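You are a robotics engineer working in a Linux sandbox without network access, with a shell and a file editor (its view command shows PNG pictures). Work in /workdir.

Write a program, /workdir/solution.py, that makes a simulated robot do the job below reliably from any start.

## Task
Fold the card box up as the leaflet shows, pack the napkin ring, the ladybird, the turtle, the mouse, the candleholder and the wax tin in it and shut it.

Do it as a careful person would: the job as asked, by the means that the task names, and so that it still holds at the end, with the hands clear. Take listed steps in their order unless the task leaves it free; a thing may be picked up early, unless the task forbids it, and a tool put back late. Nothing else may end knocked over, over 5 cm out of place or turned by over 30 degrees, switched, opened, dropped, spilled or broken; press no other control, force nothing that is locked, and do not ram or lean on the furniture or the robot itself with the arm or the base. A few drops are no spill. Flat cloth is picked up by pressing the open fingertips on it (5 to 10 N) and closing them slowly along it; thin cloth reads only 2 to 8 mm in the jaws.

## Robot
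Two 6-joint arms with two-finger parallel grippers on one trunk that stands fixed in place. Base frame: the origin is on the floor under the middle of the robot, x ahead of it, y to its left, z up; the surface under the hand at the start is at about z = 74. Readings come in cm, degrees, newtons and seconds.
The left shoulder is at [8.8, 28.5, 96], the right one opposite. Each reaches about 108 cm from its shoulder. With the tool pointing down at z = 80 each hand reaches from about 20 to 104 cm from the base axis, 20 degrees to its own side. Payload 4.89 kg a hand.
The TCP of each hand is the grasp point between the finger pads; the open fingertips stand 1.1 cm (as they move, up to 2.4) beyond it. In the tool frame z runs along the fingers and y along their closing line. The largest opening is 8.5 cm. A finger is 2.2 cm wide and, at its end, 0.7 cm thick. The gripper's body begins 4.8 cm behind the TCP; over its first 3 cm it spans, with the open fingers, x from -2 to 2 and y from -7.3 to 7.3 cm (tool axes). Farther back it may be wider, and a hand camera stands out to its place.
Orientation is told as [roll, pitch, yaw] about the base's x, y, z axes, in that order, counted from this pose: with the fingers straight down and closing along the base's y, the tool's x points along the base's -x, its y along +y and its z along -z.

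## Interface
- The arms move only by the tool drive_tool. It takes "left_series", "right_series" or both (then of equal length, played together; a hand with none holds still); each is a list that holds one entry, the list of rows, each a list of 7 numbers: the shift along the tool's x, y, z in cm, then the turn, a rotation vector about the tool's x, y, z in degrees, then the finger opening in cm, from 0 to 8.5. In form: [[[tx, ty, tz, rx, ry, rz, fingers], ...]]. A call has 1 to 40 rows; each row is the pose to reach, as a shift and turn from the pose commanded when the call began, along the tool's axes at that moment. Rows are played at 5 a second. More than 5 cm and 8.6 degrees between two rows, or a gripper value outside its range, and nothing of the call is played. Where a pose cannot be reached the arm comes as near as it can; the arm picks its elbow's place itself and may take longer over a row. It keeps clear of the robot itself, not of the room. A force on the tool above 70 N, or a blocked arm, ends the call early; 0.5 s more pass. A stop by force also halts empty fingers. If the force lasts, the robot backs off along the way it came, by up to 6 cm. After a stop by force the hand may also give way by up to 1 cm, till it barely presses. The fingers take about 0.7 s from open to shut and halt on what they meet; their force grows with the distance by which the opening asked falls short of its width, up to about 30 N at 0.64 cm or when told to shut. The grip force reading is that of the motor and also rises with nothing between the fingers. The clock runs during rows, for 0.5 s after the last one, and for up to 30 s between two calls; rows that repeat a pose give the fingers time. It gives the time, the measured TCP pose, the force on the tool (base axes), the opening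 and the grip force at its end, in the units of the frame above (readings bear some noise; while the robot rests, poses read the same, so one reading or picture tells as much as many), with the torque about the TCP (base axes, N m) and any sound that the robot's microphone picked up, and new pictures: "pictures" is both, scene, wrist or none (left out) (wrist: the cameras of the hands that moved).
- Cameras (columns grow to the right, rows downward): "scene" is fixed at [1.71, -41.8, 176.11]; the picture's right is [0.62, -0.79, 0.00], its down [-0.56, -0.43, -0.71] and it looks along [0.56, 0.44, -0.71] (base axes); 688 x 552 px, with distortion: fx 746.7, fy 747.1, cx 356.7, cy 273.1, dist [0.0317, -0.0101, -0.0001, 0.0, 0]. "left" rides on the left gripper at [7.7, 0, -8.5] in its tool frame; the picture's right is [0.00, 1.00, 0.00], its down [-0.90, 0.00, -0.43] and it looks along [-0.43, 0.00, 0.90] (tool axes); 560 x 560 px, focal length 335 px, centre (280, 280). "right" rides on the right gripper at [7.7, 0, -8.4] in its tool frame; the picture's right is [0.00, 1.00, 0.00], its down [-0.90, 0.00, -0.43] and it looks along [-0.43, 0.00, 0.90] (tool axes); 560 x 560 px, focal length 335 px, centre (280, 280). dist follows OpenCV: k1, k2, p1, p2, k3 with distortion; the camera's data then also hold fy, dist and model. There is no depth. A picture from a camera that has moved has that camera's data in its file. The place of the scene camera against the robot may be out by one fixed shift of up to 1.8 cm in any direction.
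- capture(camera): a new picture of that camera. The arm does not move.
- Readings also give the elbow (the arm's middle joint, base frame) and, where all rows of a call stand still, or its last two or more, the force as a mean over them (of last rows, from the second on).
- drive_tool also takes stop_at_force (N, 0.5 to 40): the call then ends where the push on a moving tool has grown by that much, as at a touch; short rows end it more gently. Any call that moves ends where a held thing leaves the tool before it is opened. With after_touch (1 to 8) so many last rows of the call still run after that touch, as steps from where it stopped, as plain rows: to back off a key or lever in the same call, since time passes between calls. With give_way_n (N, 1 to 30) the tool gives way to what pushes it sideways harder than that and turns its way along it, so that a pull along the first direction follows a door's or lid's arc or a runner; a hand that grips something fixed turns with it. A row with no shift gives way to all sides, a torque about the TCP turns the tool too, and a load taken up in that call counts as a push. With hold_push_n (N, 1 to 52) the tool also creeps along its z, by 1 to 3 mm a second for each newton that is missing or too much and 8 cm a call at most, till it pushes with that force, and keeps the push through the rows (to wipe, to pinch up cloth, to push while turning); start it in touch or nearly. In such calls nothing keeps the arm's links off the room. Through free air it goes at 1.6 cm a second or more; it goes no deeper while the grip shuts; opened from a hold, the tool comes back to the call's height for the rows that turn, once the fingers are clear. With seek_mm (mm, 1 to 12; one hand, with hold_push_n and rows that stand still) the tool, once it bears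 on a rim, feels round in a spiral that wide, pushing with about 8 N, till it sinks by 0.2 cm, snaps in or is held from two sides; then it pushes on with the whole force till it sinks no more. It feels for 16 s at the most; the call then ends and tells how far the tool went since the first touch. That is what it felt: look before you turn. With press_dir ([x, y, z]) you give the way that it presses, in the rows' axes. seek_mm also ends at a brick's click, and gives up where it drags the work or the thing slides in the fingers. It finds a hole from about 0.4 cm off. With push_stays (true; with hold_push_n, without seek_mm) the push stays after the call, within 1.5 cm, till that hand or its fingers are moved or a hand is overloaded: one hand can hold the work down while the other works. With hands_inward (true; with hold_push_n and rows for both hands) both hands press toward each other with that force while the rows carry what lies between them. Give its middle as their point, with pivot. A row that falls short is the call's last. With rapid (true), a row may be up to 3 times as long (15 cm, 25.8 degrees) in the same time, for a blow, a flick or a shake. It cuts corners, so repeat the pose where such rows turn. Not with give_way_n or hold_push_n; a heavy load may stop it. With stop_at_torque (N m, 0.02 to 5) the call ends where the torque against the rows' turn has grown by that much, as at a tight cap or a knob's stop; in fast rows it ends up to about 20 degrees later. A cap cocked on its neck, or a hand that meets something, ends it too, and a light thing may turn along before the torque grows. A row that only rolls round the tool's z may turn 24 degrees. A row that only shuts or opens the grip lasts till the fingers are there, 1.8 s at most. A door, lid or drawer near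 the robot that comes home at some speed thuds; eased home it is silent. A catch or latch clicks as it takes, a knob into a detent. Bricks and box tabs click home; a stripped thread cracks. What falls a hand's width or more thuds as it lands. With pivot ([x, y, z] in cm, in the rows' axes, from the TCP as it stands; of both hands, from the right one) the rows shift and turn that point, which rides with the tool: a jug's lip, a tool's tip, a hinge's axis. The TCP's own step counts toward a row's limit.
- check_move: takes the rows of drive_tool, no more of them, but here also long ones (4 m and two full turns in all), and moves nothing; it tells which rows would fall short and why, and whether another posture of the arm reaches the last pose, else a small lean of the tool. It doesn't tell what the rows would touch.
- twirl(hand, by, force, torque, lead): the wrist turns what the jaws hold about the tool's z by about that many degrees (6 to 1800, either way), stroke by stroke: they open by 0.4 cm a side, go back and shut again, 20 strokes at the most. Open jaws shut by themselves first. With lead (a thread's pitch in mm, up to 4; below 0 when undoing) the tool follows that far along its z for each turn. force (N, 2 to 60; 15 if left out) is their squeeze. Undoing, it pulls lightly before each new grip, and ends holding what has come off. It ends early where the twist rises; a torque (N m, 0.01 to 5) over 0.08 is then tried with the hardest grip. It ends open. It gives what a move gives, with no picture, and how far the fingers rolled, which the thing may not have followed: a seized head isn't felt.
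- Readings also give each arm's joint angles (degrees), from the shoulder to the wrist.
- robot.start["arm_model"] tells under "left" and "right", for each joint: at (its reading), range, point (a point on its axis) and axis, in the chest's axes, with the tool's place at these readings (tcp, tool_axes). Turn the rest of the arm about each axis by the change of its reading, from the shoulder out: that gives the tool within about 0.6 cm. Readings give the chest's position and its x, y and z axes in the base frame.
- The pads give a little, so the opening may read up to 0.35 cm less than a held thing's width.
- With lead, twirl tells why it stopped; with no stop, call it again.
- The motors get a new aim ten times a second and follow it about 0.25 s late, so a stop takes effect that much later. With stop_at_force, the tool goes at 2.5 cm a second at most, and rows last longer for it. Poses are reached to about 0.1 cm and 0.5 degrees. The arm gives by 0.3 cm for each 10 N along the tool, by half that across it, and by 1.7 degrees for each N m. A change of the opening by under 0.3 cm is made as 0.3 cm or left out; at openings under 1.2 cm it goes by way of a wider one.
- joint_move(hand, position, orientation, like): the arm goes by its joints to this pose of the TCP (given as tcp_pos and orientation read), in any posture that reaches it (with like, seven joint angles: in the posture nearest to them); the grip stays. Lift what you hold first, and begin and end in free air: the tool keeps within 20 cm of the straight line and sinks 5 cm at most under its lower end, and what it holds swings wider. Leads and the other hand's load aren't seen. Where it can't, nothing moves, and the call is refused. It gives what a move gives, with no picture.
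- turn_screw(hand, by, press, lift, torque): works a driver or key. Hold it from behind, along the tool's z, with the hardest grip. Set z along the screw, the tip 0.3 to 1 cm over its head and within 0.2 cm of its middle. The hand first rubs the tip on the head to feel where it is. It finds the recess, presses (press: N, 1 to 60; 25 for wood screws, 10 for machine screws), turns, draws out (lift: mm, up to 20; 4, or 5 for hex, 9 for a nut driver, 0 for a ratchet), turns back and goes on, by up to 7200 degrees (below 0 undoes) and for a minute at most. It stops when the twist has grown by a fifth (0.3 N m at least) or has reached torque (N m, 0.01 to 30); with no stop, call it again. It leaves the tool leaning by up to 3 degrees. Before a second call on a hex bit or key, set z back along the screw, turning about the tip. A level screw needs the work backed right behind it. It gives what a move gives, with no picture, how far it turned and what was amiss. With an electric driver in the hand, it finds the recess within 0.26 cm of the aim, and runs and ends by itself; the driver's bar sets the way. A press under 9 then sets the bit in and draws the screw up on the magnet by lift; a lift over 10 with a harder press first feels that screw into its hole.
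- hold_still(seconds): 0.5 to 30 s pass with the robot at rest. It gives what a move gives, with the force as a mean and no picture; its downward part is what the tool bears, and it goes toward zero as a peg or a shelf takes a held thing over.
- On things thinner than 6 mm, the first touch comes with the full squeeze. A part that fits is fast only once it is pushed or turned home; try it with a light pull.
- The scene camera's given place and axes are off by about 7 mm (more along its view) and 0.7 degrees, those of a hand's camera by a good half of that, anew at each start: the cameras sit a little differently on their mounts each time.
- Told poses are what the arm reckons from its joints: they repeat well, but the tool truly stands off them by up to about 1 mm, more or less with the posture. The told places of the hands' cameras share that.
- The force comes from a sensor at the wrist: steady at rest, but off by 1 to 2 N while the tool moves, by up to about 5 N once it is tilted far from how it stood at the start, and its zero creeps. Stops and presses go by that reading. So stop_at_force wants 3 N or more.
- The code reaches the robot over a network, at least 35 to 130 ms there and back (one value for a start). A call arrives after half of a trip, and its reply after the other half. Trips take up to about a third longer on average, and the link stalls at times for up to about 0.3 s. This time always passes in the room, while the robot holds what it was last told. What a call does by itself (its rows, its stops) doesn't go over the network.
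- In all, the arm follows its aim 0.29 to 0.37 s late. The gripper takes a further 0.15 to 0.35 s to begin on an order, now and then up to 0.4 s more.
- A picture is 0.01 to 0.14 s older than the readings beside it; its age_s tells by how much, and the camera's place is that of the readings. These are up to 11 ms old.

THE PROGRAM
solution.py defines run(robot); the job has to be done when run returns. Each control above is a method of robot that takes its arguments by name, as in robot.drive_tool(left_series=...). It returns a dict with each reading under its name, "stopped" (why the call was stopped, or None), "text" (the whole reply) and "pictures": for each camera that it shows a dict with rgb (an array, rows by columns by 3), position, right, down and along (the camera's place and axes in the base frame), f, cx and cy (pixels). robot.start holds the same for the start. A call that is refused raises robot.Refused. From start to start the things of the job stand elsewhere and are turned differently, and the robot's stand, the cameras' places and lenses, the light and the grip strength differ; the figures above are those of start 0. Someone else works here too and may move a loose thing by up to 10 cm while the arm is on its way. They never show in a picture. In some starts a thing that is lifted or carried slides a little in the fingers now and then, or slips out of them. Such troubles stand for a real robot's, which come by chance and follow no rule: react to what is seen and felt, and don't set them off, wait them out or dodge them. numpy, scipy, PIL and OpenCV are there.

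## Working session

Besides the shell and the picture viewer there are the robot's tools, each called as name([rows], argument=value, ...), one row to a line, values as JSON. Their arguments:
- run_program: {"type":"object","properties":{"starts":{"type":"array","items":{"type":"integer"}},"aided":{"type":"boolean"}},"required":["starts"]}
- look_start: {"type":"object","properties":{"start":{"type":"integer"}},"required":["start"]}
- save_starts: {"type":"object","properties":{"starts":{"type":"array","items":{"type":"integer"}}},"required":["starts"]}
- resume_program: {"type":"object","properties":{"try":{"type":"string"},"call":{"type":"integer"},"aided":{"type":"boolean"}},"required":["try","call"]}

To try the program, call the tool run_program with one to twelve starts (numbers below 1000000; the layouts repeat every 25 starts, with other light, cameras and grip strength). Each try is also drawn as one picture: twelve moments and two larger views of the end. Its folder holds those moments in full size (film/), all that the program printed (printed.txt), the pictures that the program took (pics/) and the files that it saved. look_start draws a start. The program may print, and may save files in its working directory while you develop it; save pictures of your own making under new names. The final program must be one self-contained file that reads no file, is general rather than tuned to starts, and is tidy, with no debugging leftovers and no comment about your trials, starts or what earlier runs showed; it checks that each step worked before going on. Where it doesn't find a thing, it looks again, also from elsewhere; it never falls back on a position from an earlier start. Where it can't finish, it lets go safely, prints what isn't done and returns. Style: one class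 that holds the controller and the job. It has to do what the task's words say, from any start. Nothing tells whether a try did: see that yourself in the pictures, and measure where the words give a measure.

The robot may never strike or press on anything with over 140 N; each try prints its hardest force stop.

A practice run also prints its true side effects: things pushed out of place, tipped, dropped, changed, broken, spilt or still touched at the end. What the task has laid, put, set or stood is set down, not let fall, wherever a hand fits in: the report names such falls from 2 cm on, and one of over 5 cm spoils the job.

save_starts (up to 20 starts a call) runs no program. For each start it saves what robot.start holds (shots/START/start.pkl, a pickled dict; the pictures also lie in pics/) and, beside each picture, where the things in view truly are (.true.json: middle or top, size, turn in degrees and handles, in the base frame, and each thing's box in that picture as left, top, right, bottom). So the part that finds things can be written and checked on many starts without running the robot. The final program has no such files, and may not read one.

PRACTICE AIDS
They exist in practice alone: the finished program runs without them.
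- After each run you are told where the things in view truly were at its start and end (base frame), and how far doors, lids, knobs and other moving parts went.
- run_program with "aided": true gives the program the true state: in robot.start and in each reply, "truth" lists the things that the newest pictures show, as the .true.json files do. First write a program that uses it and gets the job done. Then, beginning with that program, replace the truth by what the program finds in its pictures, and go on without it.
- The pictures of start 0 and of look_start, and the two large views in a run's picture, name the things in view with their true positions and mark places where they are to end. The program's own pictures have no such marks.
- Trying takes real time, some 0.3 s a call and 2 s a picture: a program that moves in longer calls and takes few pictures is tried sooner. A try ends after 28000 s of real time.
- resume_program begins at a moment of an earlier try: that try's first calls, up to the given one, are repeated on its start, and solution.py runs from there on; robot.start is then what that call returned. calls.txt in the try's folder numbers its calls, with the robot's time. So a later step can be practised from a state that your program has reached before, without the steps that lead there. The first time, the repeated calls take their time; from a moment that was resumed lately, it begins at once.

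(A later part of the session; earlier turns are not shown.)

```bash
cd /workdir && cat src/a_head.py src/b_motion.py
```

```text
"""Folds a flat mailer box, packs six small things in it and shuts the lid.

Units are cm, degrees, newtons and seconds. The box frame has its origin on the table under the
middle of the box floor, v toward the lid, u across it (away from the robot) and z up. A hand's
pose is seven numbers: TCP x, y, z, yaw, the lean of its body toward x and y, and the opening.
A step that does not go as planned raises RuntimeError and is tried again after a fresh look.
"""
import re
from contextlib import suppress
from functools import partial

import cv2
import numpy as np
from scipy import ndimage
from scipy.optimize import least_squares
from scipy.spatial.distance import cdist
from scipy.spatial.transform import Rotation

HANDS = ("left", "right")
UP = np.array([0.0, 0.0, 1.0])
TOOL_DOWN = np.diag([-1.0, 1.0, -1.0])
TRIES = 9
OPEN = 8.5
REACH = 80.6  # longest span from shoulder to wrist that is used
CARD = 0.3
WALL = 5.15  # height of the rolled front wall

# Panel: parent, a point of its hinge, the way from the hinge to its free edge, its flat outline.
PANELS = {
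    "floor": (None, None, None, [(-9.15, -8.65), (9.15, -8.65), (9.15, 8.65), (-9.15, 8.65)]),
    "front": ("floor", (0, -8.65), (0, -1), [(-9.2, -8.65), (9.2, -8.65), (9.2, -13.47), (-9.2, -13.47)]),
    "rim": ("front", (0, -13.47), (0, -1), [(-8.95, -13.47), (8.95, -13.47), (8.95, -14.16), (-8.95, -14.16)]),
    "inner": ("rim", (0, -14.16), (0, -1), [
        (-8.95, -14.16), (-8.6, -18.9), (-6.6, -18.9), (-6.6, -19.2), (-3.2, -19.2), (-3.2, -18.9),
        (3.2, -18.9), (3.2, -19.2), (6.6, -19.2), (6.6, -18.9), (8.6, -18.9), (8.95, -14.16)]),
    "back": ("floor", (0, 8.65), (0, 1), [(-9.2, 8.65), (9.2, 8.65), (9.2, 13.47), (-9.2, 13.47)]),
    "lid": ("back", (0, 13.47), (0, 1), [(-8.7, 13.47), (8.7, 13.47), (8.7, 29.76), (-8.7, 29.76)]),
    "flap": ("lid", (0, 29.76), (0, 1), [(-8.28, 29.76), (8.28, 29.76), (7.1, 33.75), (-7.1, 33.75)]),
}
SIDES = {"near": -1, "far": 1}
for side, sign in SIDES.items():
    for part, parent, hinge, way, corners in (
        ("side", "floor", (9.15, 0), (1, 0), [(9.15, -8.32), (13.98, -8.32), (13.98, 8.32), (9.15, 8.32)]),
        ("front ear", side + " side", (0, -8.32), (0, -1),
         [(9.5, -8.32), (9.5, -14.42), (12.8, -14.42), (13.8, -12.4), (13.8, -8.32)]),
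        ("back ear", side + " side", (0, 8.32), (0, 1),
         [(9.5, 8.32), (9.5, 13.85), (12.8, 13.85), (13.8, 11.8), (13.8, 8.32)]),
        ("wing", "lid", (8.7, 0), (1, 0), [(8.7, 14.0), (9.4, 14.1), (10.2, 14.6), (11.1, 15.5), (11.9, 16.8),
                                           (12.75, 18.3), (12.75, 27.5), (8.7, 29.13)]),
    ):
        PANELS[f"{side} {part}"] = (parent, (hinge[0] * sign, hinge[1]), (way[0] * sign, way[1]),
                                    [(u * sign, v) for u, v in corners])

# Things in packing order. Seen from above each is a shape of one colour with the half axes "body",
# between the heights "levels". "size" is its whole length and its gripped width. "slot" is its
# place in the box: u, v and the yaw of its long axis.
THINGS = {
    "napkin ring": dict(colour="polished", shape="ring", body=(2.15, 2.15), levels=[2.0], size=(4.3, 4.1),
                        slot=(5.6, -2.7, 0)),
    "ladybird": dict(colour="red", shape="oval", body=(2.3, 1.5), levels=[0.9], size=(5.8, 3.0),
                     slot=(-4.6, 4.3, 90)),
    "turtle": dict(colour="lime", shape="oval", body=(2.5, 1.6), levels=[0.9], size=(5.9, 3.3),
                   slot=(0.9, 3.6, 90)),
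    "mouse": dict(colour="silver", shape="oval", body=(2.25, 1.45), levels=[1.0], size=(5.9, 3.1),
                  slot=(-0.4, -3.4, 90)),
    "candleholder": dict(colour="brass", shape="hexagon", body=(2.1, 2.1), levels=[0.1, 1.9], size=(4.2, 3.6),
                         slot=(5.5, 3.4, 0)),
    "wax tin": dict(colour="blue", shape="disc", body=(2.2, 2.2), levels=[0.1, 1.9], size=(4.4, 4.4),
                    slot=(-5.4, -2.7, 0)),
}

# What each stage of the work needs, in the box frame. Rectangles (half width, first v, last v) give
# the box's "body" and what must be "clear" of other things. "rests" must lie over the table. The
# flap edge "brink" must overhang the table's edge or leave a fingertip room on the table. "keys"
# are the hands' farthest poses (hand, u, v, z, yaw, lean, toward).
STAGES = {
    "tray": dict(body=[(14.2, -14.6, 29.5), (9.1, -19.4, 34)],
                 clear=[(14.6, -15, 34.5), (9.6, -20, 0), (18, -1, 6), (3, -23.5, 0)],
                 rests=[(-8.2, -9), (0, -22), (16.5, 2.5), (0, 27)], brink=(-14, 2.5),
                 keys=[("left", 15.9, 2.5, 0, -90, 0, 0), ("right", 0, -5, 5, 0, 0, 0),
                       ("right", 13, -11, 1, 0, 18, -150)]),
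    "lid": dict(body=[(9.6, -9.1, 14), (13, 14, 34)],
                clear=[(12.3, -12, 12), (17, 12, 38)],
                rests=[(-8.2, -9), (-7, 29), (15.5, 23.5), (0, 35.5)], brink=(-12.75, 23.5),
                keys=[("left", 14.7, 23.5, 0, -90, 0, 0), ("right", 2, 19, 0.6, 0, 35, -90),
                      ("right", 5.5, 3.4, 0.8, 0, 4, -145)]),
}


def spin(vector):
    """The rotation matrix of a rotation vector in degrees."""
    return cv2.Rodrigues(np.radians(np.asarray(vector, float)))[0]


def unit(degrees):
    return np.array([np.cos(np.radians(degrees)), np.sin(np.radians(degrees))])


def bearing(vector):
    return float(np.degrees(np.arctan2(vector[1], vector[0])))


def wrap(degrees, period=360):
    return (degrees + period / 2) % period - period / 2


def to_world(place, points):
    """Plane points given in the frame of place (x, y, yaw), in the base frame."""
    c, s = unit(place[2])
    return np.asarray(points, float) @ np.array([[c, s], [-s, c]]) + place[:2]


def to_local(place, points):
    c, s = unit(place[2])
    return (np.asarray(points, float) - place[:2]) @ np.array([[c, -s], [s, c]])


def gap(points, half_x, half_y):
    """Signed distances of points from a rectangle round the origin."""
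    beyond = np.abs(points) - [half_x, half_y]
    return np.linalg.norm(np.maximum(beyond, 0), axis=-1) + np.minimum(beyond.max(-1), 0)


def sample(image, pixels):
    pixels = pixels.astype(np.float32)
    return cv2.remap(image.astype(np.float32), pixels[..., 0], pixels[..., 1], cv2.INTER_LINEAR)


def filled(mask):
    """A mask with each of its patches grown to its convex hull."""
    result = np.zeros(mask.shape, np.uint8)
    for contour in cv2.findContours(mask.astype(np.uint8), cv2.RETR_EXTERNAL, cv2.CHAIN_APPROX_SIMPLE)[0]:
        cv2.fillConvexPoly(result, cv2.convexHull(contour), 1)
    return result > 0


def attitude(pose):
    """The tool's axes at a pose."""
    return spin([-pose[5], pose[4], 0]) @ spin(UP * pose[3]) @ TOOL_DOWN


def finger_reach(jaw):
    """How far the fingertips stand beyond the TCP at an opening."""
    return np.interp(jaw, [0, 2, 4, 6, 7.5, OPEN], [2.42, 2.38, 2.2, 1.86, 1.46, 1.1])


def fingertip(pose):
    return pose[:3] + attitude(pose)[:, 2] * finger_reach(pose[6])


def posed(tip, yaw=0, lean=(0, 0), jaw=0, across=0):
    """The pose that has at tip the point of the fingertips `across` along their closing line."""
    pose = np.r_[0.0, 0.0, 0.0, yaw, lean, jaw]
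    pose[:3] = tip - attitude(pose) @ [0, across, finger_reach(jaw)]
    return pose


def shifted(pose, by):
    return pose + np.r_[by, 0, 0, 0, 0]


def opened(pose, jaw):
    return np.r_[pose[:6], jaw]


class BoxPacker:
    """The controller of both arms and the job."""

    def __init__(self, robot):
        self.robot = robot
        self.reply = robot.start
        self.arms = robot.start["arm_model"]
        self.aim = {hand: self.measured(hand, 0) for hand in HANDS}
        self.zero = {hand: np.zeros(3) for hand in HANDS}
        self.mount = {hand: np.zeros(6) for hand in HANDS}
        self.cast = dict.fromkeys(HANDS, (-0.29, -0.22))  # the table's green as each camera shows it
        self.sounds = ""
        self.carried = None  # the hand that holds a thing, the thing, and the pose at which it took it
        self.table = 74.0
        self.outline = None  # the table top's least and greatest x and y
        self.clutter = self.tall = np.zeros((0, 2))
        self.box = np.zeros(3)  # x, y, yaw
        self.fold = dict.fromkeys(PANELS, 0.0)
        self.stage = None
        self.attempt = 0  # how often the present step has gone wrong
        self.things = {}  # name: x, y, yaw
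        self.dropped = {}  # name: last known place of a thing that has slipped out and may lie any way up
        self.packed = []

    # ------------------------------------------------------------------ arms

    def measured(self, hand, near_yaw):
        axes = Rotation.from_euler("xyz", self.reply[hand + "_orientation"], degrees=True).as_matrix() @ TOOL_DOWN
        back = -axes[:, 2]
        lean = unit(bearing(back)) * np.degrees(np.arctan2(np.hypot(*back[:2]), back[2]))
        yaw = bearing(-spin([lean[1], -lean[0], 0]) @ axes[:, 0])
        width = np.clip(self.reply[hand + "_width"], 0, OPEN)
        return np.r_[self.reply[hand + "_tcp_pos"], near_yaw + wrap(yaw - near_yaw), lean, width]

    def tare(self, hand):
        self.zero[hand] = np.array(self.reply[hand + "_force"], float)

    def force(self, hand):
        return np.array(self.reply[hand + "_force"], float) - self.zero[hand]

    def give(self, hand, force):
        """How far the arm, as it stands, yields to a force on the tool."""
        arm, angles = self.arms[hand], self.reply[hand + "_joint angles"]
        axes, origin, lines = np.eye(3), np.zeros(3), []
        for joint in (0, 1, 3, 4, 5, 6):
            axis, point = np.array(arm["axis"][joint]), np.array(arm["point"][joint])
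            lines.append((axes @ axis, axes @ point + origin))
            turn = spin(axis * (angles[joint] - arm["at"][joint]))
            origin, axes = origin + axes @ (point - turn @ point), axes @ turn
        tcp = axes @ arm["tcp"] + origin
        levers = np.array([np.cross(axis, tcp - point) for axis, point in lines]).T / 100
        along = attitude(self.aim[hand])[:, 2]
        joints = (levers * [0.036, 0.033, 0.025, 0.16, 0.15, 0.15]) @ levers.T
        return (joints + 0.0158 * np.eye(3) + 0.013 * np.outer(along, along)) @ force

    def shoulder(self, hand):
        return np.add(self.arms[hand]["point"][0], self.reply["chest position"])

    def wrist(self, hand, pose):
        """The wrist's joints, from the tool to the forearm, and its roll at a pose."""
        axes = attitude(pose)
        last = pose[:3] - 24.21 * axes[:, 2]
        way = (last - self.shoulder(hand))[:2]
        offset = 13.4 if hand == "right" else -13.4
        heading = bearing(way) - np.degrees(np.arcsin(offset / np.linalg.norm(way)))
        normal = np.r_[unit(heading + 90), 0]
        link = np.cross(axes[:, 2], normal)
        link /= np.linalg.norm(link)
        plain = pose[3] - heading
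        return [last, last - 10 * link, last - 10 * link - offset * normal], plain + wrap(bearing(-link @ axes) - plain)

    def posture(self, hand, pose):
        """The span from shoulder to forearm's end and the wrist's roll that a pose takes."""
        joints, roll = self.wrist(hand, pose)
        return np.linalg.norm(joints[-1] - self.shoulder(hand)), roll

    def reaches(self, hand, pose, spare=0.0):
        span, roll = self.posture(hand, pose)
        return span <= REACH - spare and abs(roll) <= 171

    def leaned(self, hand, pose, spare=0.0):
        """The pose, leaned about the fingertips toward the shoulder as far as the reach asks for."""
        tip = fingertip(pose)
        home = unit(bearing(self.shoulder(hand) - tip))
        for extra in range(50):
            trial = posed(tip, pose[3], pose[4:6] + home * extra, pose[6])
            if self.posture(hand, trial)[0] <= REACH - spare:
                break
        return trial

    def drive(self, hands, rows, **options):
        """One call of drive_tool. Gives the reason if it was stopped."""
        series = {}
        for i, hand in enumerate(hands):
            axes = attitude(self.aim[hand])
            series[hand + "_series"] = [[[
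                *(axes.T @ (pose[:3] - self.aim[hand][:3])).tolist(),
                *Rotation.from_matrix(axes.T @ attitude(pose)).as_rotvec(degrees=True).tolist(),
                float(np.clip(pose[6], 0, OPEN))] for pose in rows[:, i]]]
        self.reply = self.robot.drive_tool(**series, pictures="none", **options)
        self.sounds += "".join(line for line in self.reply["text"].splitlines() if line.startswith("heard"))
        stopped = self.reply["stopped"]
        for hand in HANDS:
            if hand in hands:
                self.aim[hand] = rows[-1, hands.index(hand)].copy()
            reached = self.measured(hand, self.aim[hand][3])
            slack = 0.9 + 0.05 * np.linalg.norm(self.reply[hand + "_force"])
            short = hand in hands and np.linalg.norm(reached[:3] - self.aim[hand][:3]) > slack
            if short or self.reply["stopped"]:  # a stop resets what both hands are told
                self.aim[hand][:6] = reached[:6]
                stopped = stopped or f"the {hand} hand fell short"
        return stopped

    def play(self, paths, step=4.0, swing=7.5, guard=None):
        """Moves hands together through lists of poses. With guard, tells whether a touch ended it."""
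        hands = list(paths)
        still = {hand: pose.copy() for hand, pose in self.aim.items() if hand not in hands}
        marks = np.array([[self.aim[hand], *paths[hand]] for hand in hands]).swapaxes(0, 1)
        rows = []
        for start, end in zip(marks, marks[1:]):
            change = end - start
            length = np.linalg.norm(change[:, :3], axis=1).max() / step
            angle = (np.abs(change[:, 3]) + np.linalg.norm(change[:, 4:6], axis=1)).max() / swing
            rows.extend(np.linspace(start, end, int(max(length, angle, 0.5) + 0.999) + 1)[1:])
        rows = np.array(rows)
        while len(rows):
            stopped = self.drive(hands, rows[:40], **({"stop_at_force": guard} if guard else {}))
            if not stopped:
                rows = rows[40:]
            elif "left the tool" in stopped and not self.carried:
                # Open fingers that come off the card can be taken for losing a held thing.
                rows = rows[min(int((re.findall(r"row (\d+)", stopped) or [40])[0]), len(rows)) - 1:]
                rest = {hand: [pose] * len(rows) for hand, pose in still.items()}
                return self.play({**rest, **dict(zip(hands, rows.swapaxes(0, 1)))}, step, swing, guard)
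            elif guard and "left the tool" not in stopped and "fell short" not in stopped:
                return True
            else:
                raise RuntimeError(stopped)
        return False

    def go(self, hand, *poses, **options):
        return self.play({hand: poses}, **options)

    def grip(self, hand, jaw):
        self.go(hand, *[opened(self.aim[hand], jaw)] * 4)
        return self.reply[hand + "_width"]

    def wait(self, seconds):
        self.reply = self.robot.hold_still(seconds=seconds)

    def raised(self, hand, pose, height):
        """The pose with the fingertips at least this high over the table."""
        return self.leaned(hand, shifted(pose, UP * max(0, self.table + height - fingertip(pose)[2])))

    def ascent(self, hand, height):
        """Poses that first take a hand's push off, so that nothing is dragged, and then raise it."""
        slack = np.r_[self.reply[hand + "_tcp_pos"], self.aim[hand][3:]]
        return [slack, self.raised(hand, slack, height)]

    def travel(self, hand, goal, height=9.0):
        """Goes up, across at a safe height and down to the goal."""
        ascent, last = self.ascent(hand, height), self.raised(hand, goal, height)
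        between = [self.leaned(hand, pose) for pose in np.linspace(ascent[-1], last, 4)[1:-1]]
        self.go(hand, *ascent, *between, last, goal, goal)
        self.aim[hand][:3] = self.reply[hand + "_tcp_pos"]  # rows are relative, so small errors would add up

    def park(self, hand):
        spot = np.r_[self.shoulder(hand)[:2] + (54, 14 if hand == "left" else 6), self.table + 24]
        self.travel(hand, posed(spot, jaw=OPEN), 16)

    def at(self, u, v, z, yaw=0, lean=0, toward=0, jaw=0, across=0, box=None):
        """A pose given in the box frame; the hand's body leans toward that bearing."""
        box = self.box if box is None else box
        tip = np.r_[to_world(box, (u, v)), self.table + z]
        return posed(tip, yaw + box[2], lean * unit(toward + box[2]), jaw, across)

    def along(self, u, v, z):
        """A direction or force given in the box frame."""
        return spin(UP * self.box[2]) @ [u, v, z]

    def approach(self, hand, contact, height=9.0):
        """Brings the fingers' lowest corner to just over the height of contact. Gives the touching pose."""
        axes = attitude(contact)
        contact = shifted(contact, UP * (1.1 * abs(axes[2, 0]) + (0.65 + contact[6] / 2) * abs(axes[2, 1])))
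        self.travel(hand, self.raised(hand, contact, fingertip(contact)[2] - self.table + 6), height)
        if self.go(hand, shifted(contact, UP * 0.6), guard=6):
            raise RuntimeError("something is under the fingers")
        self.tare(hand)
        return contact

    def press(self, hand, contact, push, against=(0, 0)):
        """Presses the box down, braced against the sideways push that the other hand will give."""
        self.go(hand, contact, shifted(contact, -self.give(hand, self.along(*against, push))), step=0.4)
        if self.force(hand)[2] < 0.55 * push:
            raise RuntimeError("the holding hand does not bear on the box")

    def hold(self, hand, contact, push=33, against=(0, 0), height=9.0):
        self.press(hand, self.approach(hand, contact, height), push, against)
```

```bash
cd /workdir && cat src/e_fold.py src/g_job.py
```

```text
    # ------------------------------------------------------------------ folding

    def brace(self, u, v, against=(0, 0)):
        """The right hand holds the box down, leaning out of the left hand's way."""
        self.hold("right", self.at(u, v, CARD, 0, 35, -90), against=against)

    def lift_edge(self, hand, hinge, out, length, yaw, top, push=15.0):
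        """Starts a flat flap rising: the back of the shut fingers takes its cut edge up by friction.

        Where the flap stands out over the table's edge, the fingers lean to get under it.
        """
        hinge, out = np.array(hinge, float), np.array(out, float)
        overhangs = self.inside_table(to_world(self.box, hinge + out * length)) < 0
        lean, level, down = (25, -0.3, 0) if overhangs else (-2, 0, 5)
        axes = np.array([self.along(*out, 0), UP, self.along(-out[1], out[0], 0)])

        def spot(r, z):
            return self.at(*(hinge + out * r), z, yaw, lean, bearing(out), across=-0.65 * np.sign(out @ unit(yaw + 90)))

        def felt():
            return axes @ self.force(hand)

        def yielded(pose, load):
            return shifted(pose, self.give(hand, np.array(load) @ axes))

        self.travel(hand, spot(length + 0.9, 0.8), 7)
        self.tare(hand)
        bearing_on = yielded(spot(length - 0.15, level), (-push, -down, 0))
        self.go(hand, spot(length + 0.8, level - 0.1), spot(length + 0.2, level - 0.1), bearing_on, step=0.3)
        for _ in range(5):
            miss = (felt() - (push, down, 0)) * (1, not overhangs, 1)
            if abs(miss[0]) < 2.5 and -3 < miss[1] < 4 and abs(miss[2]) < 2:
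                break
            self.go(hand, *[yielded(self.aim[hand], miss)] * 2)
        if felt()[0] < 0.4 * push:  # the flap is already off the table
            self.go(hand, spot(length + 1.6, 0.1), spot(length + 1.6, 2), step=1)
            return
        touching = yielded(self.aim[hand], felt())

        def arc(angle, radius):
            radial, back = unit(angle), unit(angle - 90)
            place = radius * radial + 0.15 * back - [length, -0.15]
            return yielded(shifted(touching, place @ axes[:2]), (*-(push * radial + min(angle / 3, 5) * back), 0))

        self.go(hand, arc(0, length))
        radius, marks = length, (0, 8, 16, 26, 37, top)
        for start, end in zip(marks, marks[1:]):
            self.go(hand, *[arc(angle, radius) for angle in np.linspace(start, end, 7)[1:]])
            pushed = felt()[:2] @ unit(end)
            if pushed < 3:
                break
            radius += np.clip((pushed - push) / 30, -0.1, 0.05)
        self.go(hand, spot(length + 0.2, length * np.sin(np.radians(end))), spot(length + 1.6, 2), step=1)
        if end < 37:
            raise RuntimeError("the flap slipped off the fingers")

    def crease(self, hand, hinge, out, length, yaw, top):
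        """Takes a started flap over to the angle top and holds it there; it springs back to about 0.58 of it."""
        hinge, out = np.array(hinge, float), np.array(out, float)

        def spot(r, z):
            return self.at(*(hinge + out * r), z, yaw)

        def arc(angle):
            radial, back = unit(angle), unit(angle - 90)
            if angle <= 90:
                r, z = length * radial + 0.15 * back + [0, 0.15]
                return spot(r + np.interp(angle, [20, 60], [0.9, 1.0]),
                            max(0.15, z - np.interp(angle, [20, 60], [1.5, 1.9])))
            depth = length - np.interp(angle, [90, 130], [1.9, 0.9])
            return spot(*(depth * radial + max(0, 0.75 * back[0] - back[1]) * back + [0.45, 0.15]))

        self.go(hand, spot(length + 1.9, 2), spot(length + 1.9, 0.15), step=2)
        self.go(hand, *map(arc, np.arange(20, top, 4)), arc(top), step=0.5)
        self.wait(4)
        self.go(hand, *map(arc, np.linspace(top, 80, 6)), spot(2.5, length + 3))

    def fold_flap(self, name, spot, hold, top, rest):
        """Stands a side, a wing or the lid's flap up with the left hand, working at spot on its hinge."""
        _, _, out, corners = PANELS[name]
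        length = max(np.subtract(corners, spot) @ out) - 0.02
        yaw = -90 if out[0] else 0
        look = partial(self.inspect, "left", 0, min(spot[1], 21) + 3.5, -90)
        self.brace(*hold, against=np.multiply(out, -5))
        look({name: self.fold[name]} if self.fold[name] > 5 else None)
        self.lift_edge("left", spot, out, length, yaw, 48 if length > 4.5 else 56)
        self.fold[name] = 25.0
        self.crease("left", spot, out, length, yaw, top)
        self.fold[name] = rest
        ears = {name.replace("side", end): -30 for end in ("front ear", "back ear") if "side" in name}
        self.fold.update(ears)
        look({name: rest, **ears})
        if self.fold[name] < rest - 9:
            raise RuntimeError(f"the {name} stands at only {self.fold[name]:.0f} degrees")

    def swing_ear(self, hand, name):
        """Pushes an ear round into the box with the side of the shut fingers."""
        su, sv = SIDES[name.split()[0]], PANELS[name][2][1]
        hinge = np.array([9.15 * su, 8.32 * sv])
        lean = self.leaned(hand, self.at(*(hinge + [4.2 * su, 3 * sv]), 7))[4:6]
        axes = spin(-UP * self.box[2]) @ attitude(posed(UP, self.box[2], lean))
        corners = np.array([(x * a, y * b, -back) for a in (-1, 1) for b in (-1, 1) for x, y, back in (
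            (1.1, 0.65, 0), (1.1, 0.65, 3.6), (0.75, 1.3, 1), (0.75, 1.3, 3.6))]) @ axes[:2].T

        def arc(angle, z=1.0):
            c, s = unit(angle)
            radial, normal = np.array([-su * s, sv * c]), np.array([su * c, sv * s])
            centre = hinge + 3.4 * radial + (0.15 + max(-corners @ normal)) * normal
            return posed(np.r_[to_world(self.box, centre), self.table + z], self.box[2], lean)

        self.travel(hand, arc(-58), 7)
        self.go(hand, *map(arc, np.linspace(-58, 157, 20)), *[arc(157)] * 16)
        self.go(hand, *map(arc, np.linspace(157, 65, 6)), arc(65, 7))
        self.fold[name] = 88.0

    def fold_ears(self, end):
        """Folds both back ears with the left hand or both front ears with the right."""
        names = [f"{side} {end} ear" for side in SIDES]
        if end == "back":
            hand, look = "left", partial(self.inspect, "left", 0, 6, -90)
            self.brace(0, -5)
        else:
            hand, look = "right", partial(self.inspect, "right", 3, -9, 0)
            self.hold_for_front()
        look({name: self.fold[name] for name in names})
        for name in names:
            if self.fold[name] < 65:
                self.swing_ear(hand, name)
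        look({name: self.fold[name] for name in names})
        if min(self.fold[name] for name in names) < 65:
            raise RuntimeError(f"a {end} ear still stands out")

    def hold_for_front(self):
        self.travel("right", self.leaned("right", self.at(0, -17, 14)))
        self.hold("left", self.at(0, 5, CARD, -90, 20, 90, jaw=2), against=(0, -5))

    def pusher(self, v, z, jaw=0):
        """The pose with the outer face of the leading finger v behind the front wall's hinge."""
        return self.at(0, v - 8.65, z, 0, 2, 90, jaw, jaw / 2 + 0.65)

    def start_front(self):
        """Lifts the flat front wall's edge and feels for it. Gives how far it is off its seen place."""
        self.lift_edge("right", (0, -13.7), (0, -1), 5.2, 0, 55, 14)
        self.fold.update(rim=14.0, inner=2.0)
        self.inspect("right", 3, -11, 0)
        self.travel("right", self.pusher(-11.4, 2.5), 7)
        self.go("right", self.pusher(-11.4, 0.15), step=1)
        self.tare("right")
        for v in np.arange(-10.6, -9, 0.2):
            self.go("right", self.pusher(v, 0.15), step=0.3)
            if self.force("right") @ self.along(0, -1, 0) > 4:
                return v + 9.88
        raise RuntimeError("the front wall's edge is not felt")

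    def look_at_front(self, v):
        """Looks how the front wall stands: as last known, rolled, sprung back or flat."""
        names = ["front", "rim", "inner"]
        view = self.view_from("right", self.at(3, v, 23, jaw=OPEN), 12)
        self.guess_folds([view], names, [[self.fold[name] for name in names], (90, 82, 97), (0, 14, 2)] + [
            (front, rim, inner) for front in (20, 35, 50) for rim, inner in ((15, 5), (48, 20), (55, 55))])
        self.fit_box([view], unsure=names if 5 < self.fold["front"] < 80 else ())

    def fold_front(self):
        """Raises the front wall, rolls the inner wall over the ears and squeezes its tabs into their slots."""
        self.hold_for_front()
        self.look_at_front(-11)
        if self.fold["front"] > 80:
            return
        if self.fold["front"] < 12:
            offset = self.start_front()
        else:
            offset = 0
            self.travel("right", self.pusher(-11.4, 1), 11)
        rising = [(offset - r * c, max(0.1, 0.15 + r * s - below)) for (c, s), r, below in (
            (unit(20), 9.75, 1.6), (unit(30), 9.65, 1.6), (unit(40), 9.6, 1.8), (unit(52), 9.6, 2.1),
            (unit(65), 9.6, 2.3))]
        over = [(-2.2, 7.3), (0, 7.8, 1.5), (2, 7.6, 3), (3.3, 6.8, 4.4), (4.1, 5.3, 4.4)]
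        self.sounds = ""
        self.go("right", *[self.pusher(*mark) for mark in rising + over], step=0.4)

        # The outer finger backs the front wall while the inner one rolls the inner wall down.
        for angle, radius, down, outer in ((10, 3.2, 7, -9.3), (25, 3.3, 9, -9.0), (40, 3.5, 9, -8.85),
                                           (52, 3.7, 7, -8.85), (62, 3.9, 5, -8.85), (70, 4.0, 2, -8.85)):
            c, s = unit(angle)
            inner = -7.96 + radius * c + 0.15 * s
            pose = self.at(0, (inner + outer) / 2, 4.97 - radius * s + 0.15 * c, jaw=inner - outer)
            self.go("right", shifted(pose, -self.give("right", UP * down)), step=0.3)
        for light in (0.8, 0.9, 0.7, 0.8, 0.6):
            for jaw, z in ((1.8, 1.0), (1.3, 1.3), (0, 1.5), (light, 1.5), (light, 0.8)):
                self.go("right", *[opened(self.at(0, -8.35, z, jaw=1.2), jaw)] * 3)
            if self.sounds.count("click") >= 2:
                break
        self.grip("right", 3)
        self.go("right", self.at(0, -8.35, 8, jaw=3))
        self.fold.update(front=90.0, rim=82.0, inner=97.0)
        self.look_at_front(-3)
        if self.fold["front"] < 80:
            raise RuntimeError(f"the front wall does not stay up ({self.sounds.count('click')} tabs heard)")

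    def hold_front_wall(self):
        self.hold("right", self.at(0, -7.9, WALL - 0.15, 0, 40, -90), 15)

    def raise_back(self):
        """Takes the lid by its flap and swings it up about the back wall's hinge, creasing that."""
        look = partial(self.inspect, "left", 0, 16, -90, height=27)
        self.hold_front_wall()
        look({"back": self.fold["back"]})
        flap = self.fold["flap"]

        def pinch(angle, jaw, off=0.0):
            v, z = to_world((8.65, 0.15, angle), [21.11, 0] + (2.2 + off) * unit(flap))
            return opened(self.at(0, v, z, 0, angle + flap - 90, -90), jaw)

        start = self.fold["back"] + self.fold["lid"]
        if start < 15:
            self.travel("left", pinch(start, 2.5, 5), 12)
            self.go("left", pinch(start, 2.5), step=2)
            self.grip("left", 0)
            self.go("left", *[pinch(angle, 0) for angle in np.linspace(start, 70, 18)])
            self.wait(2)
            self.go("left", *[pinch(angle, 0) for angle in np.linspace(70, 28, 8)])
            self.grip("left", 3)
            self.go("left", pinch(28, 3, 6))
            self.fold["back"] = 22.0
            look({"back": 22})
        if self.fold["back"] + self.fold["lid"] < 15:
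            raise RuntimeError("the back wall does not stay up")

    def swing_lid(self):
        """The left hand brings the lid over and backs the back wall; the right tucks the flap in."""
        jaw = 7.0
        self.hold_front_wall()
        self.inspect("left", 0, 16, -90, height=27)
        flap = self.fold["flap"]

        def under(angle):
            """One finger under the lid; it slides toward the hinge as the hand opens."""
            width = np.interp(angle, [58, 85], [0, jaw])
            back = min(angle - np.interp(angle, [20, 70], [0, 8]), 90)
            reach = np.interp(angle, [55, 98, 140], [13.7, 6.3, 6.6])
            clear = 0.15 + 0.33 * abs(unit(-48) @ unit(angle - 90))
            v, z = [8.65, 0.15] + 4.82 * unit(back) + reach * unit(angle) + clear * unit(angle - 90)
            return self.at(0, v, z, 0, 48, 90, width, -width / 2 - 0.33)

        def astride(angle):
            """One finger on the lid, the other behind the back wall."""
            c, s = unit(angle)
            lean = 180 - angle + np.degrees(np.arcsin((0.15 - 0.15 * s - 0.97 * c) / jaw))
            return self.at(0, 8.8, 4.0, 0, lean, 90, jaw, jaw / 2)

        def tuck(angle, fold, depth=2.8, off=0.0):
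            """The right fingertip on the flap's outer face."""
            v, z = ([8.65, 4.97] + 16.29 * unit(angle) + depth * unit(angle + fold)
                    + (0.15 + off) * unit(angle + fold - 90))
            return self.at(0, v, z, 0, 40, -90, across=0.45)

        self.travel("left", self.at(0, 35, 8, 0, 48, 90), 19)
        self.go("left", self.at(0, 32, 1.5, 0, 48, 90), self.at(0, 26.5, 1.5, 0, 48, 90))
        self.go("left", *map(under, np.linspace(10, 138, 43)[1:]), astride(142), astride(145))
        self.fold.update(back=90.0, lid=55.0)
        self.go("right", shifted(self.aim["right"], UP), self.at(0, -16, 9, 0, 40, -90))
        self.go("left", *map(astride, np.linspace(145, 162, 6)))
        self.go("right", self.at(0, -14, 13, 0, 40, -90), tuck(162, flap, off=1.5))
        self.go("right", *[tuck(162, fold) for fold in np.linspace(flap, 110, 14)])
        for angle, fold, depth in ((165, 107, 2.8), (167, 104, 2.7), (170, 100, 1.9), (173, 97, 1.1)):
            self.play({"left": [astride(angle)], "right": [tuck(angle, fold, depth)]}, step=0.25, swing=1)
        self.go("right", self.at(0, -11, 7, 0, 40, -90), step=1)
        self.go("left", astride(176), astride(179), swing=1)
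        self.go("right", self.at(0, -10, 9, 0, 40, -90), self.at(0, -7.2, 7, 0, 40, -90))
        self.go("right", self.at(0, -7.2, 5.0, 0, 40, -90), step=0.2)
        self.go("left", self.at(0, 9.8, 4.5, 0, 15, 90, jaw, jaw / 2), self.at(0, 14, 20, jaw=jaw))
        self.go("right", shifted(self.aim["right"], UP))
        self.fold.update(back=88.0, lid=92.0, flap=87.0)

    def shut_lid(self):
        if self.fold["back"] + self.fold["lid"] < 165:
            self.swing_lid()
        else:
            self.travel("right", self.at(0, -6.5, 10, 0, 15, -90), 14)
            self.go("right", *[self.at(0, -6.5, WALL - 0.1, 0, 15, -90)] * 5, step=0.3)
        views = []
        for hand, other, pose in (("left", "right", (0, 4, 24, -90)), ("right", "left", (-7, -3, 18, 0, 30, 180))):
            self.park(other)
            views.append(self.view_from(hand, self.at(*pose, jaw=OPEN)))
        options = [(88, lid, 87) for lid in (92, 88, 84, 80)]
        options += [(back, lid, 60) for back in (88, 70, 55, 40, 22) for lid in range(0, 70, 11)]
        self.guess_folds(views, ["back", "lid", "flap"], options)
        self.fit_box(views)
        self.guess_folds(views, ["back", "lid", "flap"], options)
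        if self.fold["back"] + self.fold["lid"] < 179:
            raise RuntimeError("the lid does not stay shut")
    # ------------------------------------------------------------------ the job

    def let_go(self):
        """Puts back what is still held, eases off what is pressed and takes both hands up."""
        self.wait(1)
        if self.carried:
            hand, name, taken = self.carried
            if self.reply[hand + "_width"] > 1:
                with suppress(RuntimeError):
                    self.carry(taken)
            if self.carried:
                self.things[name][:2] = fingertip(self.aim[hand])[:2]
                self.dropped[name] = self.things[name].copy()
                self.release()
        for hand in sorted(HANDS, key=lambda hand: self.force(hand)[2]):
            with suppress(RuntimeError):
                self.go(hand, *self.ascent(hand, 0))
                if self.reply[hand + "_width"] > 0.15:
                    self.grip(hand, self.reply[hand + "_width"] + 0.8)
            with suppress(RuntimeError):
                self.go(hand, *self.ascent(hand, 12), step=2)

    def steps(self):
        """The job, in order: what each step does, the stage it belongs to and how it is done."""
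        steps = [("find the blank", None, self.calibrate)]
        steps += [(f"stand the {side} side up", "tray",
                   partial(self.fold_flap, side + " side", (9.15 * sign, 2.5), (-2 * sign, -2), 165, 90.0))
                  for side, sign in SIDES.items()]
        steps += [(f"fold the {end} ears in", "tray", partial(self.fold_ears, end)) for end in ("back", "front")]
        steps += [("roll the front wall over", "tray", self.fold_front)]
        steps += [(f"stand the {side} wing up", "lid",
                   partial(self.fold_flap, side + " wing", (8.7 * sign, 23.5), (-2 * sign, 19), 160, 92.0))
                  for side, sign in SIDES.items()]
        # The flap is creased only so far that its spring will hold the lid shut.
        steps += [("stand the lid's flap up", "lid", partial(self.fold_flap, "flap", (0, 29.76), (0, 20), 103, 58.0))]
        steps += [("raise the back wall", "lid", self.raise_back)]
        steps += [(f"pack the {name}", "lid", partial(self.pack, name)) for name in THINGS]
        return steps + [("check the contents", "lid", self.pack_missing), ("shut the lid", "lid", self.shut_lid)]

    def insist(self, what, stage, action):
        """Does a step, looking again and retrying if it goes wrong. Tells whether it was done."""
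        for attempt in range(TRIES):
            self.attempt = attempt
            try:
                if attempt:
                    self.let_go()
                if stage and (attempt or stage != self.stage):
                    self.take_station(stage)
                action()
                return True
            except (RuntimeError, ValueError, self.robot.Refused) as trouble:
                print(f"Trying to {what}: {trouble}.")
        return False

    def work(self):
        steps = self.steps()
        while steps and self.insist(*steps[0]):
            steps.pop(0)
        try:
            self.let_go()
            for hand in HANDS:
                self.park(hand)
        except (RuntimeError, self.robot.Refused) as trouble:
            print(f"Taking the hands away: {trouble}.")
        print("Not done: " + "; ".join(step[0] for step in steps) + "." if steps else "The box is packed and shut.")


def run(robot):
    BoxPacker(robot).work()
```

```bash
cd /workdir && cat src/c_vision.py
```

```text
    # ------------------------------------------------------------------ pictures

    def snap(self, hand):
        """Takes a picture with a hand's camera (fingers open) and sorts its pixels by colour."""
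        return self.sorted_view(hand, self.robot.capture(camera=hand)["pictures"][hand])

    def sorted_view(self, hand, picture):
        rgb = cv2.GaussianBlur(picture["rgb"].astype(np.float32), (0, 0), 0.7) + 2
        logs = np.log(cv2.GaussianBlur(rgb, (0, 0), 1.2))
        hue = logs[..., ::2] - logs[..., 1:2]
        seen = np.zeros(hue.shape[:2], bool)
        seen[2:322, 2:-2] = seen[2:470, 185:375] = True  # what the fingers leave free
        lit = seen & (logs.max(2) > np.log(25))
        greens = hue[lit & (abs(hue[..., 0] + 0.29) < 0.21) & (abs(hue[..., 1] + 0.22) < 0.25)]
        if len(greens) > 8000:
            for radius in (0.3, 0.1, 0.05):
                self.cast[hand] = np.median(greens[np.linalg.norm(greens - self.cast[hand], axis=1) < radius], axis=0)
        cast = self.cast[hand]
        red, blue = np.moveaxis(hue - cast, 2, 0)
        colours = dict(
            table=np.hypot(red, blue) < 0.13,
            card=np.hypot(red - 0.49, (blue + 0.15) * 0.9) < 0.17,
            silver=(abs(red - 0.24) < 0.15) & (abs(blue - 0.16) < 0.12),
            brass=filled(((blue < -0.36) & (red > 0.14) | (rgb[..., :2].min(2) > 240)) & lit),
            lime=(blue < -0.25) & (red < 0.12),
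            blue=filled((blue > 0.27) & (red < 0.22) & lit),
            red=(red > 0.75) & (blue > -0.25))
        colours["brass"] &= ~colours["lime"]
        colours["polished"] = colours["silver"] & (rgb[..., 2] > 1.1 * cv2.blur(rgb[..., 2], (15, 15)))
        return dict({name: mask & lit for name, mask in colours.items()}, hand=hand, seen=seen,
                    warmth=rgb[..., 0] - np.exp(cast[0] - cast[1] + 0.34) * rgb[..., 2],
                    position=np.array(picture["position"], float), focal=picture["f"],
                    axes=np.array([picture["right"], picture["down"], picture["along"]], float).T,
                    centre=np.array([picture["cx"], picture["cy"]]) - 0.5)

    def view_from(self, hand, pose, height=16):
        self.travel(hand, self.leaned(hand, opened(pose, OPEN)), height)
        self.go(hand, self.aim[hand])
        return self.snap(hand)

    def project(self, view, points, mounts=None):
        mount = (mounts or self.mount)[view["hand"]]
        local = (points - view["position"] - view["axes"] @ mount[:3]) @ view["axes"] @ spin(mount[3:])
        return view["centre"] + view["focal"] * local[..., :2] / np.maximum(local[..., 2:], 1)

    def grid(self, z, step, low=(40, -70), high=(125, 85)):
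        x, y = np.meshgrid(np.arange(low[0], high[0], step), np.arange(low[1], high[1], step), indexing="ij")
        return np.dstack([x, y, np.full(x.shape, self.table + z)])

    def overhead(self, views, colour, grid):
        """Where any of the views shows a colour, drawn on a level grid."""
        return np.max([sample(view[colour], self.project(view, grid)) for view in views], axis=0)

    # ------------------------------------------------------------------ seeing the box

    def frames(self, box, fold, table=None):
        """For each panel the rotation and shift that take its flat outline to the base frame."""
        frames = {}
        for name, (parent, hinge, way, _) in PANELS.items():
            if parent is None:
                frames[name] = spin(UP * box[2]), np.r_[box[:2], (table or self.table) + CARD / 2]
            else:
                axes, origin = frames[parent]
                turn, point = spin(np.array([way[1], -way[0], 0]) * fold[name]), np.r_[hinge, 0.0]
                frames[name] = axes @ turn, origin + axes @ (point - turn @ point)
        return frames

    @staticmethod
    def faces(frames):
        return [np.array([(u, v, z) for u, v in PANELS[name][3]]) @ axes.T + origin
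                for name, (axes, origin) in frames.items() for z in (-CARD / 2, CARD / 2)]

    def silhouette(self, view, frames):
        mask = np.zeros(view["seen"].shape, np.uint8)
        for face in self.faces(frames):
            cv2.fillPoly(mask, [np.round(self.project(view, face) * 16).astype(np.int32)], 1, shift=4)
        return mask

    def match_edges(self, view, frames, span):
        """Pairs points of the model's silhouette with card edges up to span pixels away.

        Gives the pairs of each panel and the number of points that the picture contradicts.
        """
        mask = self.silhouette(view, frames)
        ground = view["table"] | view["silver"]
        steps = np.arange(-span - 3, span + 3.1, 0.5)
        pairs, clashes = [], 0
        for name, (axes, origin) in frames.items():
            corners = np.array([(u, v, 0.0) for u, v in PANELS[name][3]])
            edges = [(a, b - a, np.linalg.norm(b - a)) for a, b in zip(corners, np.roll(corners, -1, 0))]
            marks = [(a + way * t / length, way / length) for a, way, length in edges if length > 1
                     for t in np.linspace(0.45, length - 0.45, int(length / 0.7))]
            points, ways = map(np.array, zip(*marks))
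            world = points @ axes.T + origin
            pixels = self.project(view, world)
            tangents = self.project(view, world + 0.1 * ways @ axes.T) - pixels
            normals = tangents[:, ::-1] * [1, -1] / (np.linalg.norm(tangents, axis=1, keepdims=True) + 1e-9)

            def profile(image, offsets):
                return sample(image, pixels[:, None] + normals[:, None] * np.array(offsets)[:, None])

            normals *= np.where(np.diff(profile(mask, [-5, 5])) > 0, -1, 1)
            outward = ((self.project(view, world + 0.1 * axes[:, 2]) - pixels) * normals).sum(1)
            points[:, 2] = np.sign(outward) * CARD / 2
            pixels = self.project(view, points @ axes.T + origin)
            usable = ((profile(mask, [1.8, 5, 8]).max(1) < 0.5) & (profile(mask, [-2, -5]).min(1) > 0.5)
                      & (profile(view["seen"], [-6, 6]).min(1) > 0.99))
            warmth, card, bare = (profile(image, steps) for image in (view["warmth"], view["card"], ground))
            crossing = (warmth[:, 6:-7] > 0) & (warmth[:, 7:-6] <= 0) & (card[:, :-13] > 0.5) & (bare[:, 13:] > 0.5)
            hit = usable & crossing.any(1)
            index = np.where(crossing, abs(steps[6:-7]), np.inf).argmin(1)[:, None] + 6
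            before, after = np.take_along_axis(warmth, index, 1), np.take_along_axis(warmth, index + 1, 1)
            offsets = steps[index] + 0.5 * before / np.maximum(before - after, 1e-6)
            pairs.append((name, points[hit], (pixels + normals * offsets)[hit], normals[hit]))
            wrong = (profile(view["table"], [-5, -3]).min(1) > 0.5) | (profile(view["card"], [3, 5]).min(1) > 0.5)
            clashes += int((usable & ~hit & wrong).sum())
        return pairs, clashes

    def fit_box(self, views, spans=(8, 4, 3), unsure=(), table_spread=None):
        """Fits the box's place and its folds to the views; with table_spread also cameras and table."""
        names = [name for name in PANELS if abs(self.fold[name]) > 5 or name in unsure]
        prior = np.r_[self.box, [self.fold[name] for name in names]]
        spread = np.r_[50, 50, 200, [12 if name in unsure else 2 for name in names]]
        if table_spread:
            prior, spread = np.r_[prior, np.zeros(12), self.table], np.r_[spread, np.full(12, 0.3), table_spread]

        def unpack(x):
            fold = {**self.fold, **dict(zip(names, x[3:]))}
            mounts = dict(zip(HANDS, x[-13:-1].reshape(2, 6))) if table_spread else self.mount
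            return fold, mounts, self.frames(x[:3], fold, x[-1] if table_spread else None)

        def misses(x):
            _, mounts, frames = unpack(x)
            result = []
            for view, (pairs, _) in zip(views, matches):
                world = np.vstack([points @ frames[name][0].T + frames[name][1] for name, points, _, _ in pairs])
                pixels, normals = (np.vstack([pair[i] for pair in pairs]) for i in (2, 3))
                result.append(((self.project(view, world, mounts) - pixels) * normals).sum(1))
            return np.concatenate(result)

        x = prior
        for span in spans:
            _, self.mount, frames = unpack(x)
            matches = [self.match_edges(view, frames, span) for view in views]
            x = least_squares(lambda x: np.r_[misses(x), 2 * (x - prior) / spread], x, loss="soft_l1").x
        errors = np.abs(misses(x))
        good = int((errors < 2.2).sum())
        bad = len(errors) - good + sum(clashes for _, clashes in matches)
        if good < 30 or bad > 0.25 * good:
            raise RuntimeError("the box does not look as expected")
        self.box, (self.fold, self.mount, _) = x[:3], unpack(x)
        if table_spread:
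            self.table = x[-1]

    def guess_folds(self, views, names, options):
        """Sets folds to the angles, of the options given, that explain the views; the first are expected."""
        def mismatch(angles):
            frames = self.frames(self.box, {**self.fold, **dict(zip(names, angles))})
            return sum(np.where(self.silhouette(view, frames), view["table"] | view["silver"], view["card"]).sum()
                       for view in views) - 150 * (angles is options[0])
        self.fold.update(zip(names, map(float, min(options, key=mismatch))))

    def search_box(self, views):
        """Finds the box anywhere on the table."""
        step, half = 0.5, 72
        grid = self.grid(CARD, step)
        evidence = np.pad(self.overhead(views, "card", grid) - self.overhead(views, "table", grid), half)
        best = -np.inf
        for yaw in range(-180, 180, 3):
            shape = np.zeros((2 * half + 1,) * 2, np.float32)
            for face in self.faces(self.frames((0, 0, yaw), self.fold)):
                cv2.fillPoly(shape, [np.round(face[:, 1::-1] / step + half).astype(np.int32)], 1)
            scores = cv2.matchTemplate(evidence, 2 * shape - cv2.dilate(shape, np.ones((7, 7))), cv2.TM_CCORR)
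            if scores.max() > best:
                best = scores.max()
                self.box = np.r_[grid[np.unravel_index(scores.argmax(), scores.shape)][:2], yaw]

    def inspect(self, hand, u, v, yaw, expect=None, height=23):
        """Looks at the box from above and refits it. expect: the panels just folded and their angles."""
        view = self.view_from(hand, self.at(u, v, height, yaw, jaw=OPEN), 9)
        for name, angle in (expect or {}).items():
            others = range(-40 if name.endswith("ear") else 0, 111, 10)
            self.guess_folds([view], [name], [[option] for option in (angle, *others)])
        self.fit_box([view], unsure=expect or ())
        return view

    # ------------------------------------------------------------------ seeing the table and the things

    def find(self, name, view, near=None, within=3.0, floor=0.0):
        """The best match of a thing in a view, anywhere or near a point: its score and (x, y, yaw)."""
        thing = THINGS[name]
        (length, width), shape = thing["body"], thing["shape"]
        step = 0.25 if near is None else 0.1
        bounds = () if near is None else (near[:2] - within - 3.6, near[:2] + within + 3.6)
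        grids = [self.grid(floor + level, step, *bounds) for level in thing["levels"]]
        own = np.min([self.overhead([view], thing["colour"], grid) for grid in grids], axis=0)
        crowded = 1 - np.max([self.overhead([view], "table", grid) + self.overhead([view], "card", grid)
                              for grid in grids], axis=0)
        if shape == "ring" and near is not None:  # from close by its rim is thin
            own = cv2.dilate(own, np.ones((3, 3)))
        half = int(3.6 / step)
        offsets = np.moveaxis(np.mgrid[-half:half + 1, -half:half + 1], 0, 2) * step
        centres = grids[0][half:-half, half:-half, :2]
        taken = np.zeros(centres.shape[:2])
        for other, place in self.things.items():
            if other != name:
                taken += np.linalg.norm(centres - place[:2], axis=2) < 2.0

        def mean(image, weights):
            return cv2.matchTemplate(image, (weights / weights.sum()).astype(np.float32), cv2.TM_CCORR)

        best = -np.inf, None
        for yaw in np.arange(0, {"oval": 180, "hexagon": 60}.get(shape, 1), 15 if near is None else 3):
            x, y = np.moveaxis(to_local((0, 0, yaw), offsets), 2, 0)
            radius = np.hypot(x * width / length, y)
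            if shape == "hexagon":
                radius *= np.cos(np.radians(wrap(np.degrees(np.arctan2(y, x)) - 90, 60))) / np.cos(np.pi / 6)
            body = np.clip((width - radius) / step + 0.5, 0, 1)
            scores = -taken - 0.5 * mean(own, abs(radius - width - 0.5) < 0.5)
            scores -= 0.7 * mean(crowded, abs(radius - width - 0.75) < 0.25)
            if shape == "ring":
                body *= np.clip((radius - width + 0.45) / step + 0.5, 0, 1)
                scores -= mean(own, radius < 0.6 * width)
            scores += mean(own, body)
            if scores.max() > best[0]:
                best = scores.max(), np.r_[centres[np.unravel_index(scores.argmax(), scores.shape)], yaw]
        if best[0] < 0.55 and name in self.dropped:
            region = (self.dropped[name], 20) if near is None else (near, within)
            return max([best, *self.lumps(name, view, *region, floor)], key=lambda match: match[0])
        return best

    def lumps(self, name, view, near, within, floor):
        """Matches for a thing that has tumbled: patches of its size that are nothing else that is known."""
        step = 0.15
        grid = self.grid(floor + 1.0, step, near[:2] - within - 4, near[:2] + within + 4)
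        seen, table, card = (self.overhead([view], colour, grid) for colour in ("seen", "table", "card"))
        labels, count = ndimage.label(ndimage.binary_opening(seen - table - card > 0.5, np.ones((5, 5))))
        others = self.thing_points(self.things.keys() - {name})
        for points in (grid[labels == label][:, :2] for label in range(1, count + 1)):
            middle = points.mean(0)
            spreads, axes = np.linalg.eigh(np.cov(points.T))
            width, length = 4 * np.sqrt(spreads)
            if (1.3 < width < 5.5 and 3.4 < length < 7.5 and np.abs(middle - near[:2]).max() < within
                    and np.linalg.norm(others - middle, axis=1).min(initial=9) > 1.0):
                yield 0.7 - 0.005 * np.linalg.norm(middle - near[:2]), np.r_[middle, bearing(axes[:, 1])]

    def find_things(self, views):
        """Finds the things that are not packed; one that is not seen is forgotten."""
        self.dropped = {name: self.things.get(name, place) for name, place in self.dropped.items()}
        self.things = {name: self.things[name] for name in self.packed}
        # The mouse's grey is the least telling colour, so it is matched when the rest is known.
        for name in sorted(THINGS.keys() - self.things.keys(), key=lambda n: (n == "mouse", n in self.dropped, n)):
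            found = [self.find(name, view) for view in views]
            middle = np.median([place[:2] for place in self.things.values()] or [self.box[:2]], axis=0)
            score, place = max(found, key=lambda match: match[0] - 0.004 * np.linalg.norm(match[1][:2] - middle))
            if score > 0.55:
                self.things[name] = place
                if self.fold["inner"] > 80 and self.floor_under(place):
                    self.packed.append(name)

    def map_table(self, views):
        """Notes the table top's outline and whatever else stands on it."""
        step = 0.5
        grid = self.grid(0, step)
        frames = self.frames(self.box, self.fold)
        for view in views:
            view["beside"] = view["seen"] & (cv2.dilate(self.silhouette(view, frames), np.ones((13, 13))) == 0)
        bare = self.overhead(views, "table", grid) > 0.5
        top = grid[ndimage.binary_dilation(ndimage.binary_erosion(bare, np.ones((7, 7))), np.ones((9, 9)))][:, :2]
        self.outline = np.array([top.min(0), top.max(0)])
        covered = (self.overhead(views, "beside", grid) > 0.99) & ~bare & (self.inside_table(grid[..., :2]) > 2)
        for place in self.things.values():
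            covered &= np.linalg.norm(grid[..., :2] - place[:2], axis=2) > 3.6
        covered = ndimage.binary_opening(covered, np.ones((3, 3)))
        labels, _ = ndimage.label(covered)
        large = covered & (np.bincount(labels.ravel())[labels] * step ** 2 > 250)
        self.clutter = grid[::2, ::2, :2][covered[::2, ::2]]
        self.tall = grid[::2, ::2, :2][large[::2, ::2]]

    def inside_table(self, points):
        """How far points lie inside the table's edges."""
        return -gap(points - self.outline.mean(0), *np.ptp(self.outline, axis=0) / 2)

    def high_views(self, aside=0.0):
        """Pictures of the whole table from both hands; from other places if a step keeps going wrong."""
        for hand in HANDS:
            self.go(hand, *self.ascent(hand, 16))
        views = []
        aside += (0, 0, 6, -6)[self.attempt % 4]
        for x, lean in ((80, -12), (66, 0)):
            goals = {hand: posed(np.r_[x, y + aside, self.table + 37], lean=(lean, 0), jaw=OPEN)
                     for hand, y in zip(HANDS, (24, -18))}
            self.play({hand: [self.leaned(hand, goal)] * 2 for hand, goal in goals.items()})
            views += [self.snap(hand) for hand in HANDS]
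        return views

    def survey(self):
        """Finds the box, the things and the free table anew."""
        views = self.high_views()
        try:
            self.fit_box(views)
        except RuntimeError:
            self.search_box(views)
            self.fit_box(views, (14, 8, 4, 3))
        self.find_things(views)
        for aside in (-12, 10):
            if len(self.things) < len(THINGS):
                views += self.high_views(aside)
                self.find_things(views)
        self.map_table(views)

    def calibrate(self):
        """Fits the cameras' mounts to the flat blank and feels for the table's height."""
        views = self.high_views()
        self.search_box(views)
        self.fit_box(views, (14, 8, 4, 3), table_spread=2.0)
        x, y = min(self.box[0], 76), self.box[1]
        for hand, other, stops in (("right", "left", ((-16, 0), (-12, 80))), ("left", "right", ((8, -75), (4, 70)))):
            self.park(other)
            for aside, yaw in stops:
                views.append(self.view_from(hand, posed(np.r_[x - 2, y + aside, self.table + 24], yaw, jaw=OPEN)))
        self.fit_box(views, table_spread=2.0)
        over = self.leaned("left", posed(np.r_[self.box[:2], self.table + 2]))
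        self.travel("left", over)
        if not self.go("left", shifted(over, -3.5 * UP), step=0.15, guard=4):
            raise RuntimeError("the table is not felt")
        self.table = fingertip(self.measured("left", 0))[2] - CARD
        views.append(self.view_from("left", posed(np.r_[x, y + 4, self.table + 26], jaw=OPEN)))
        self.fit_box(views, table_spread=0.01)
```

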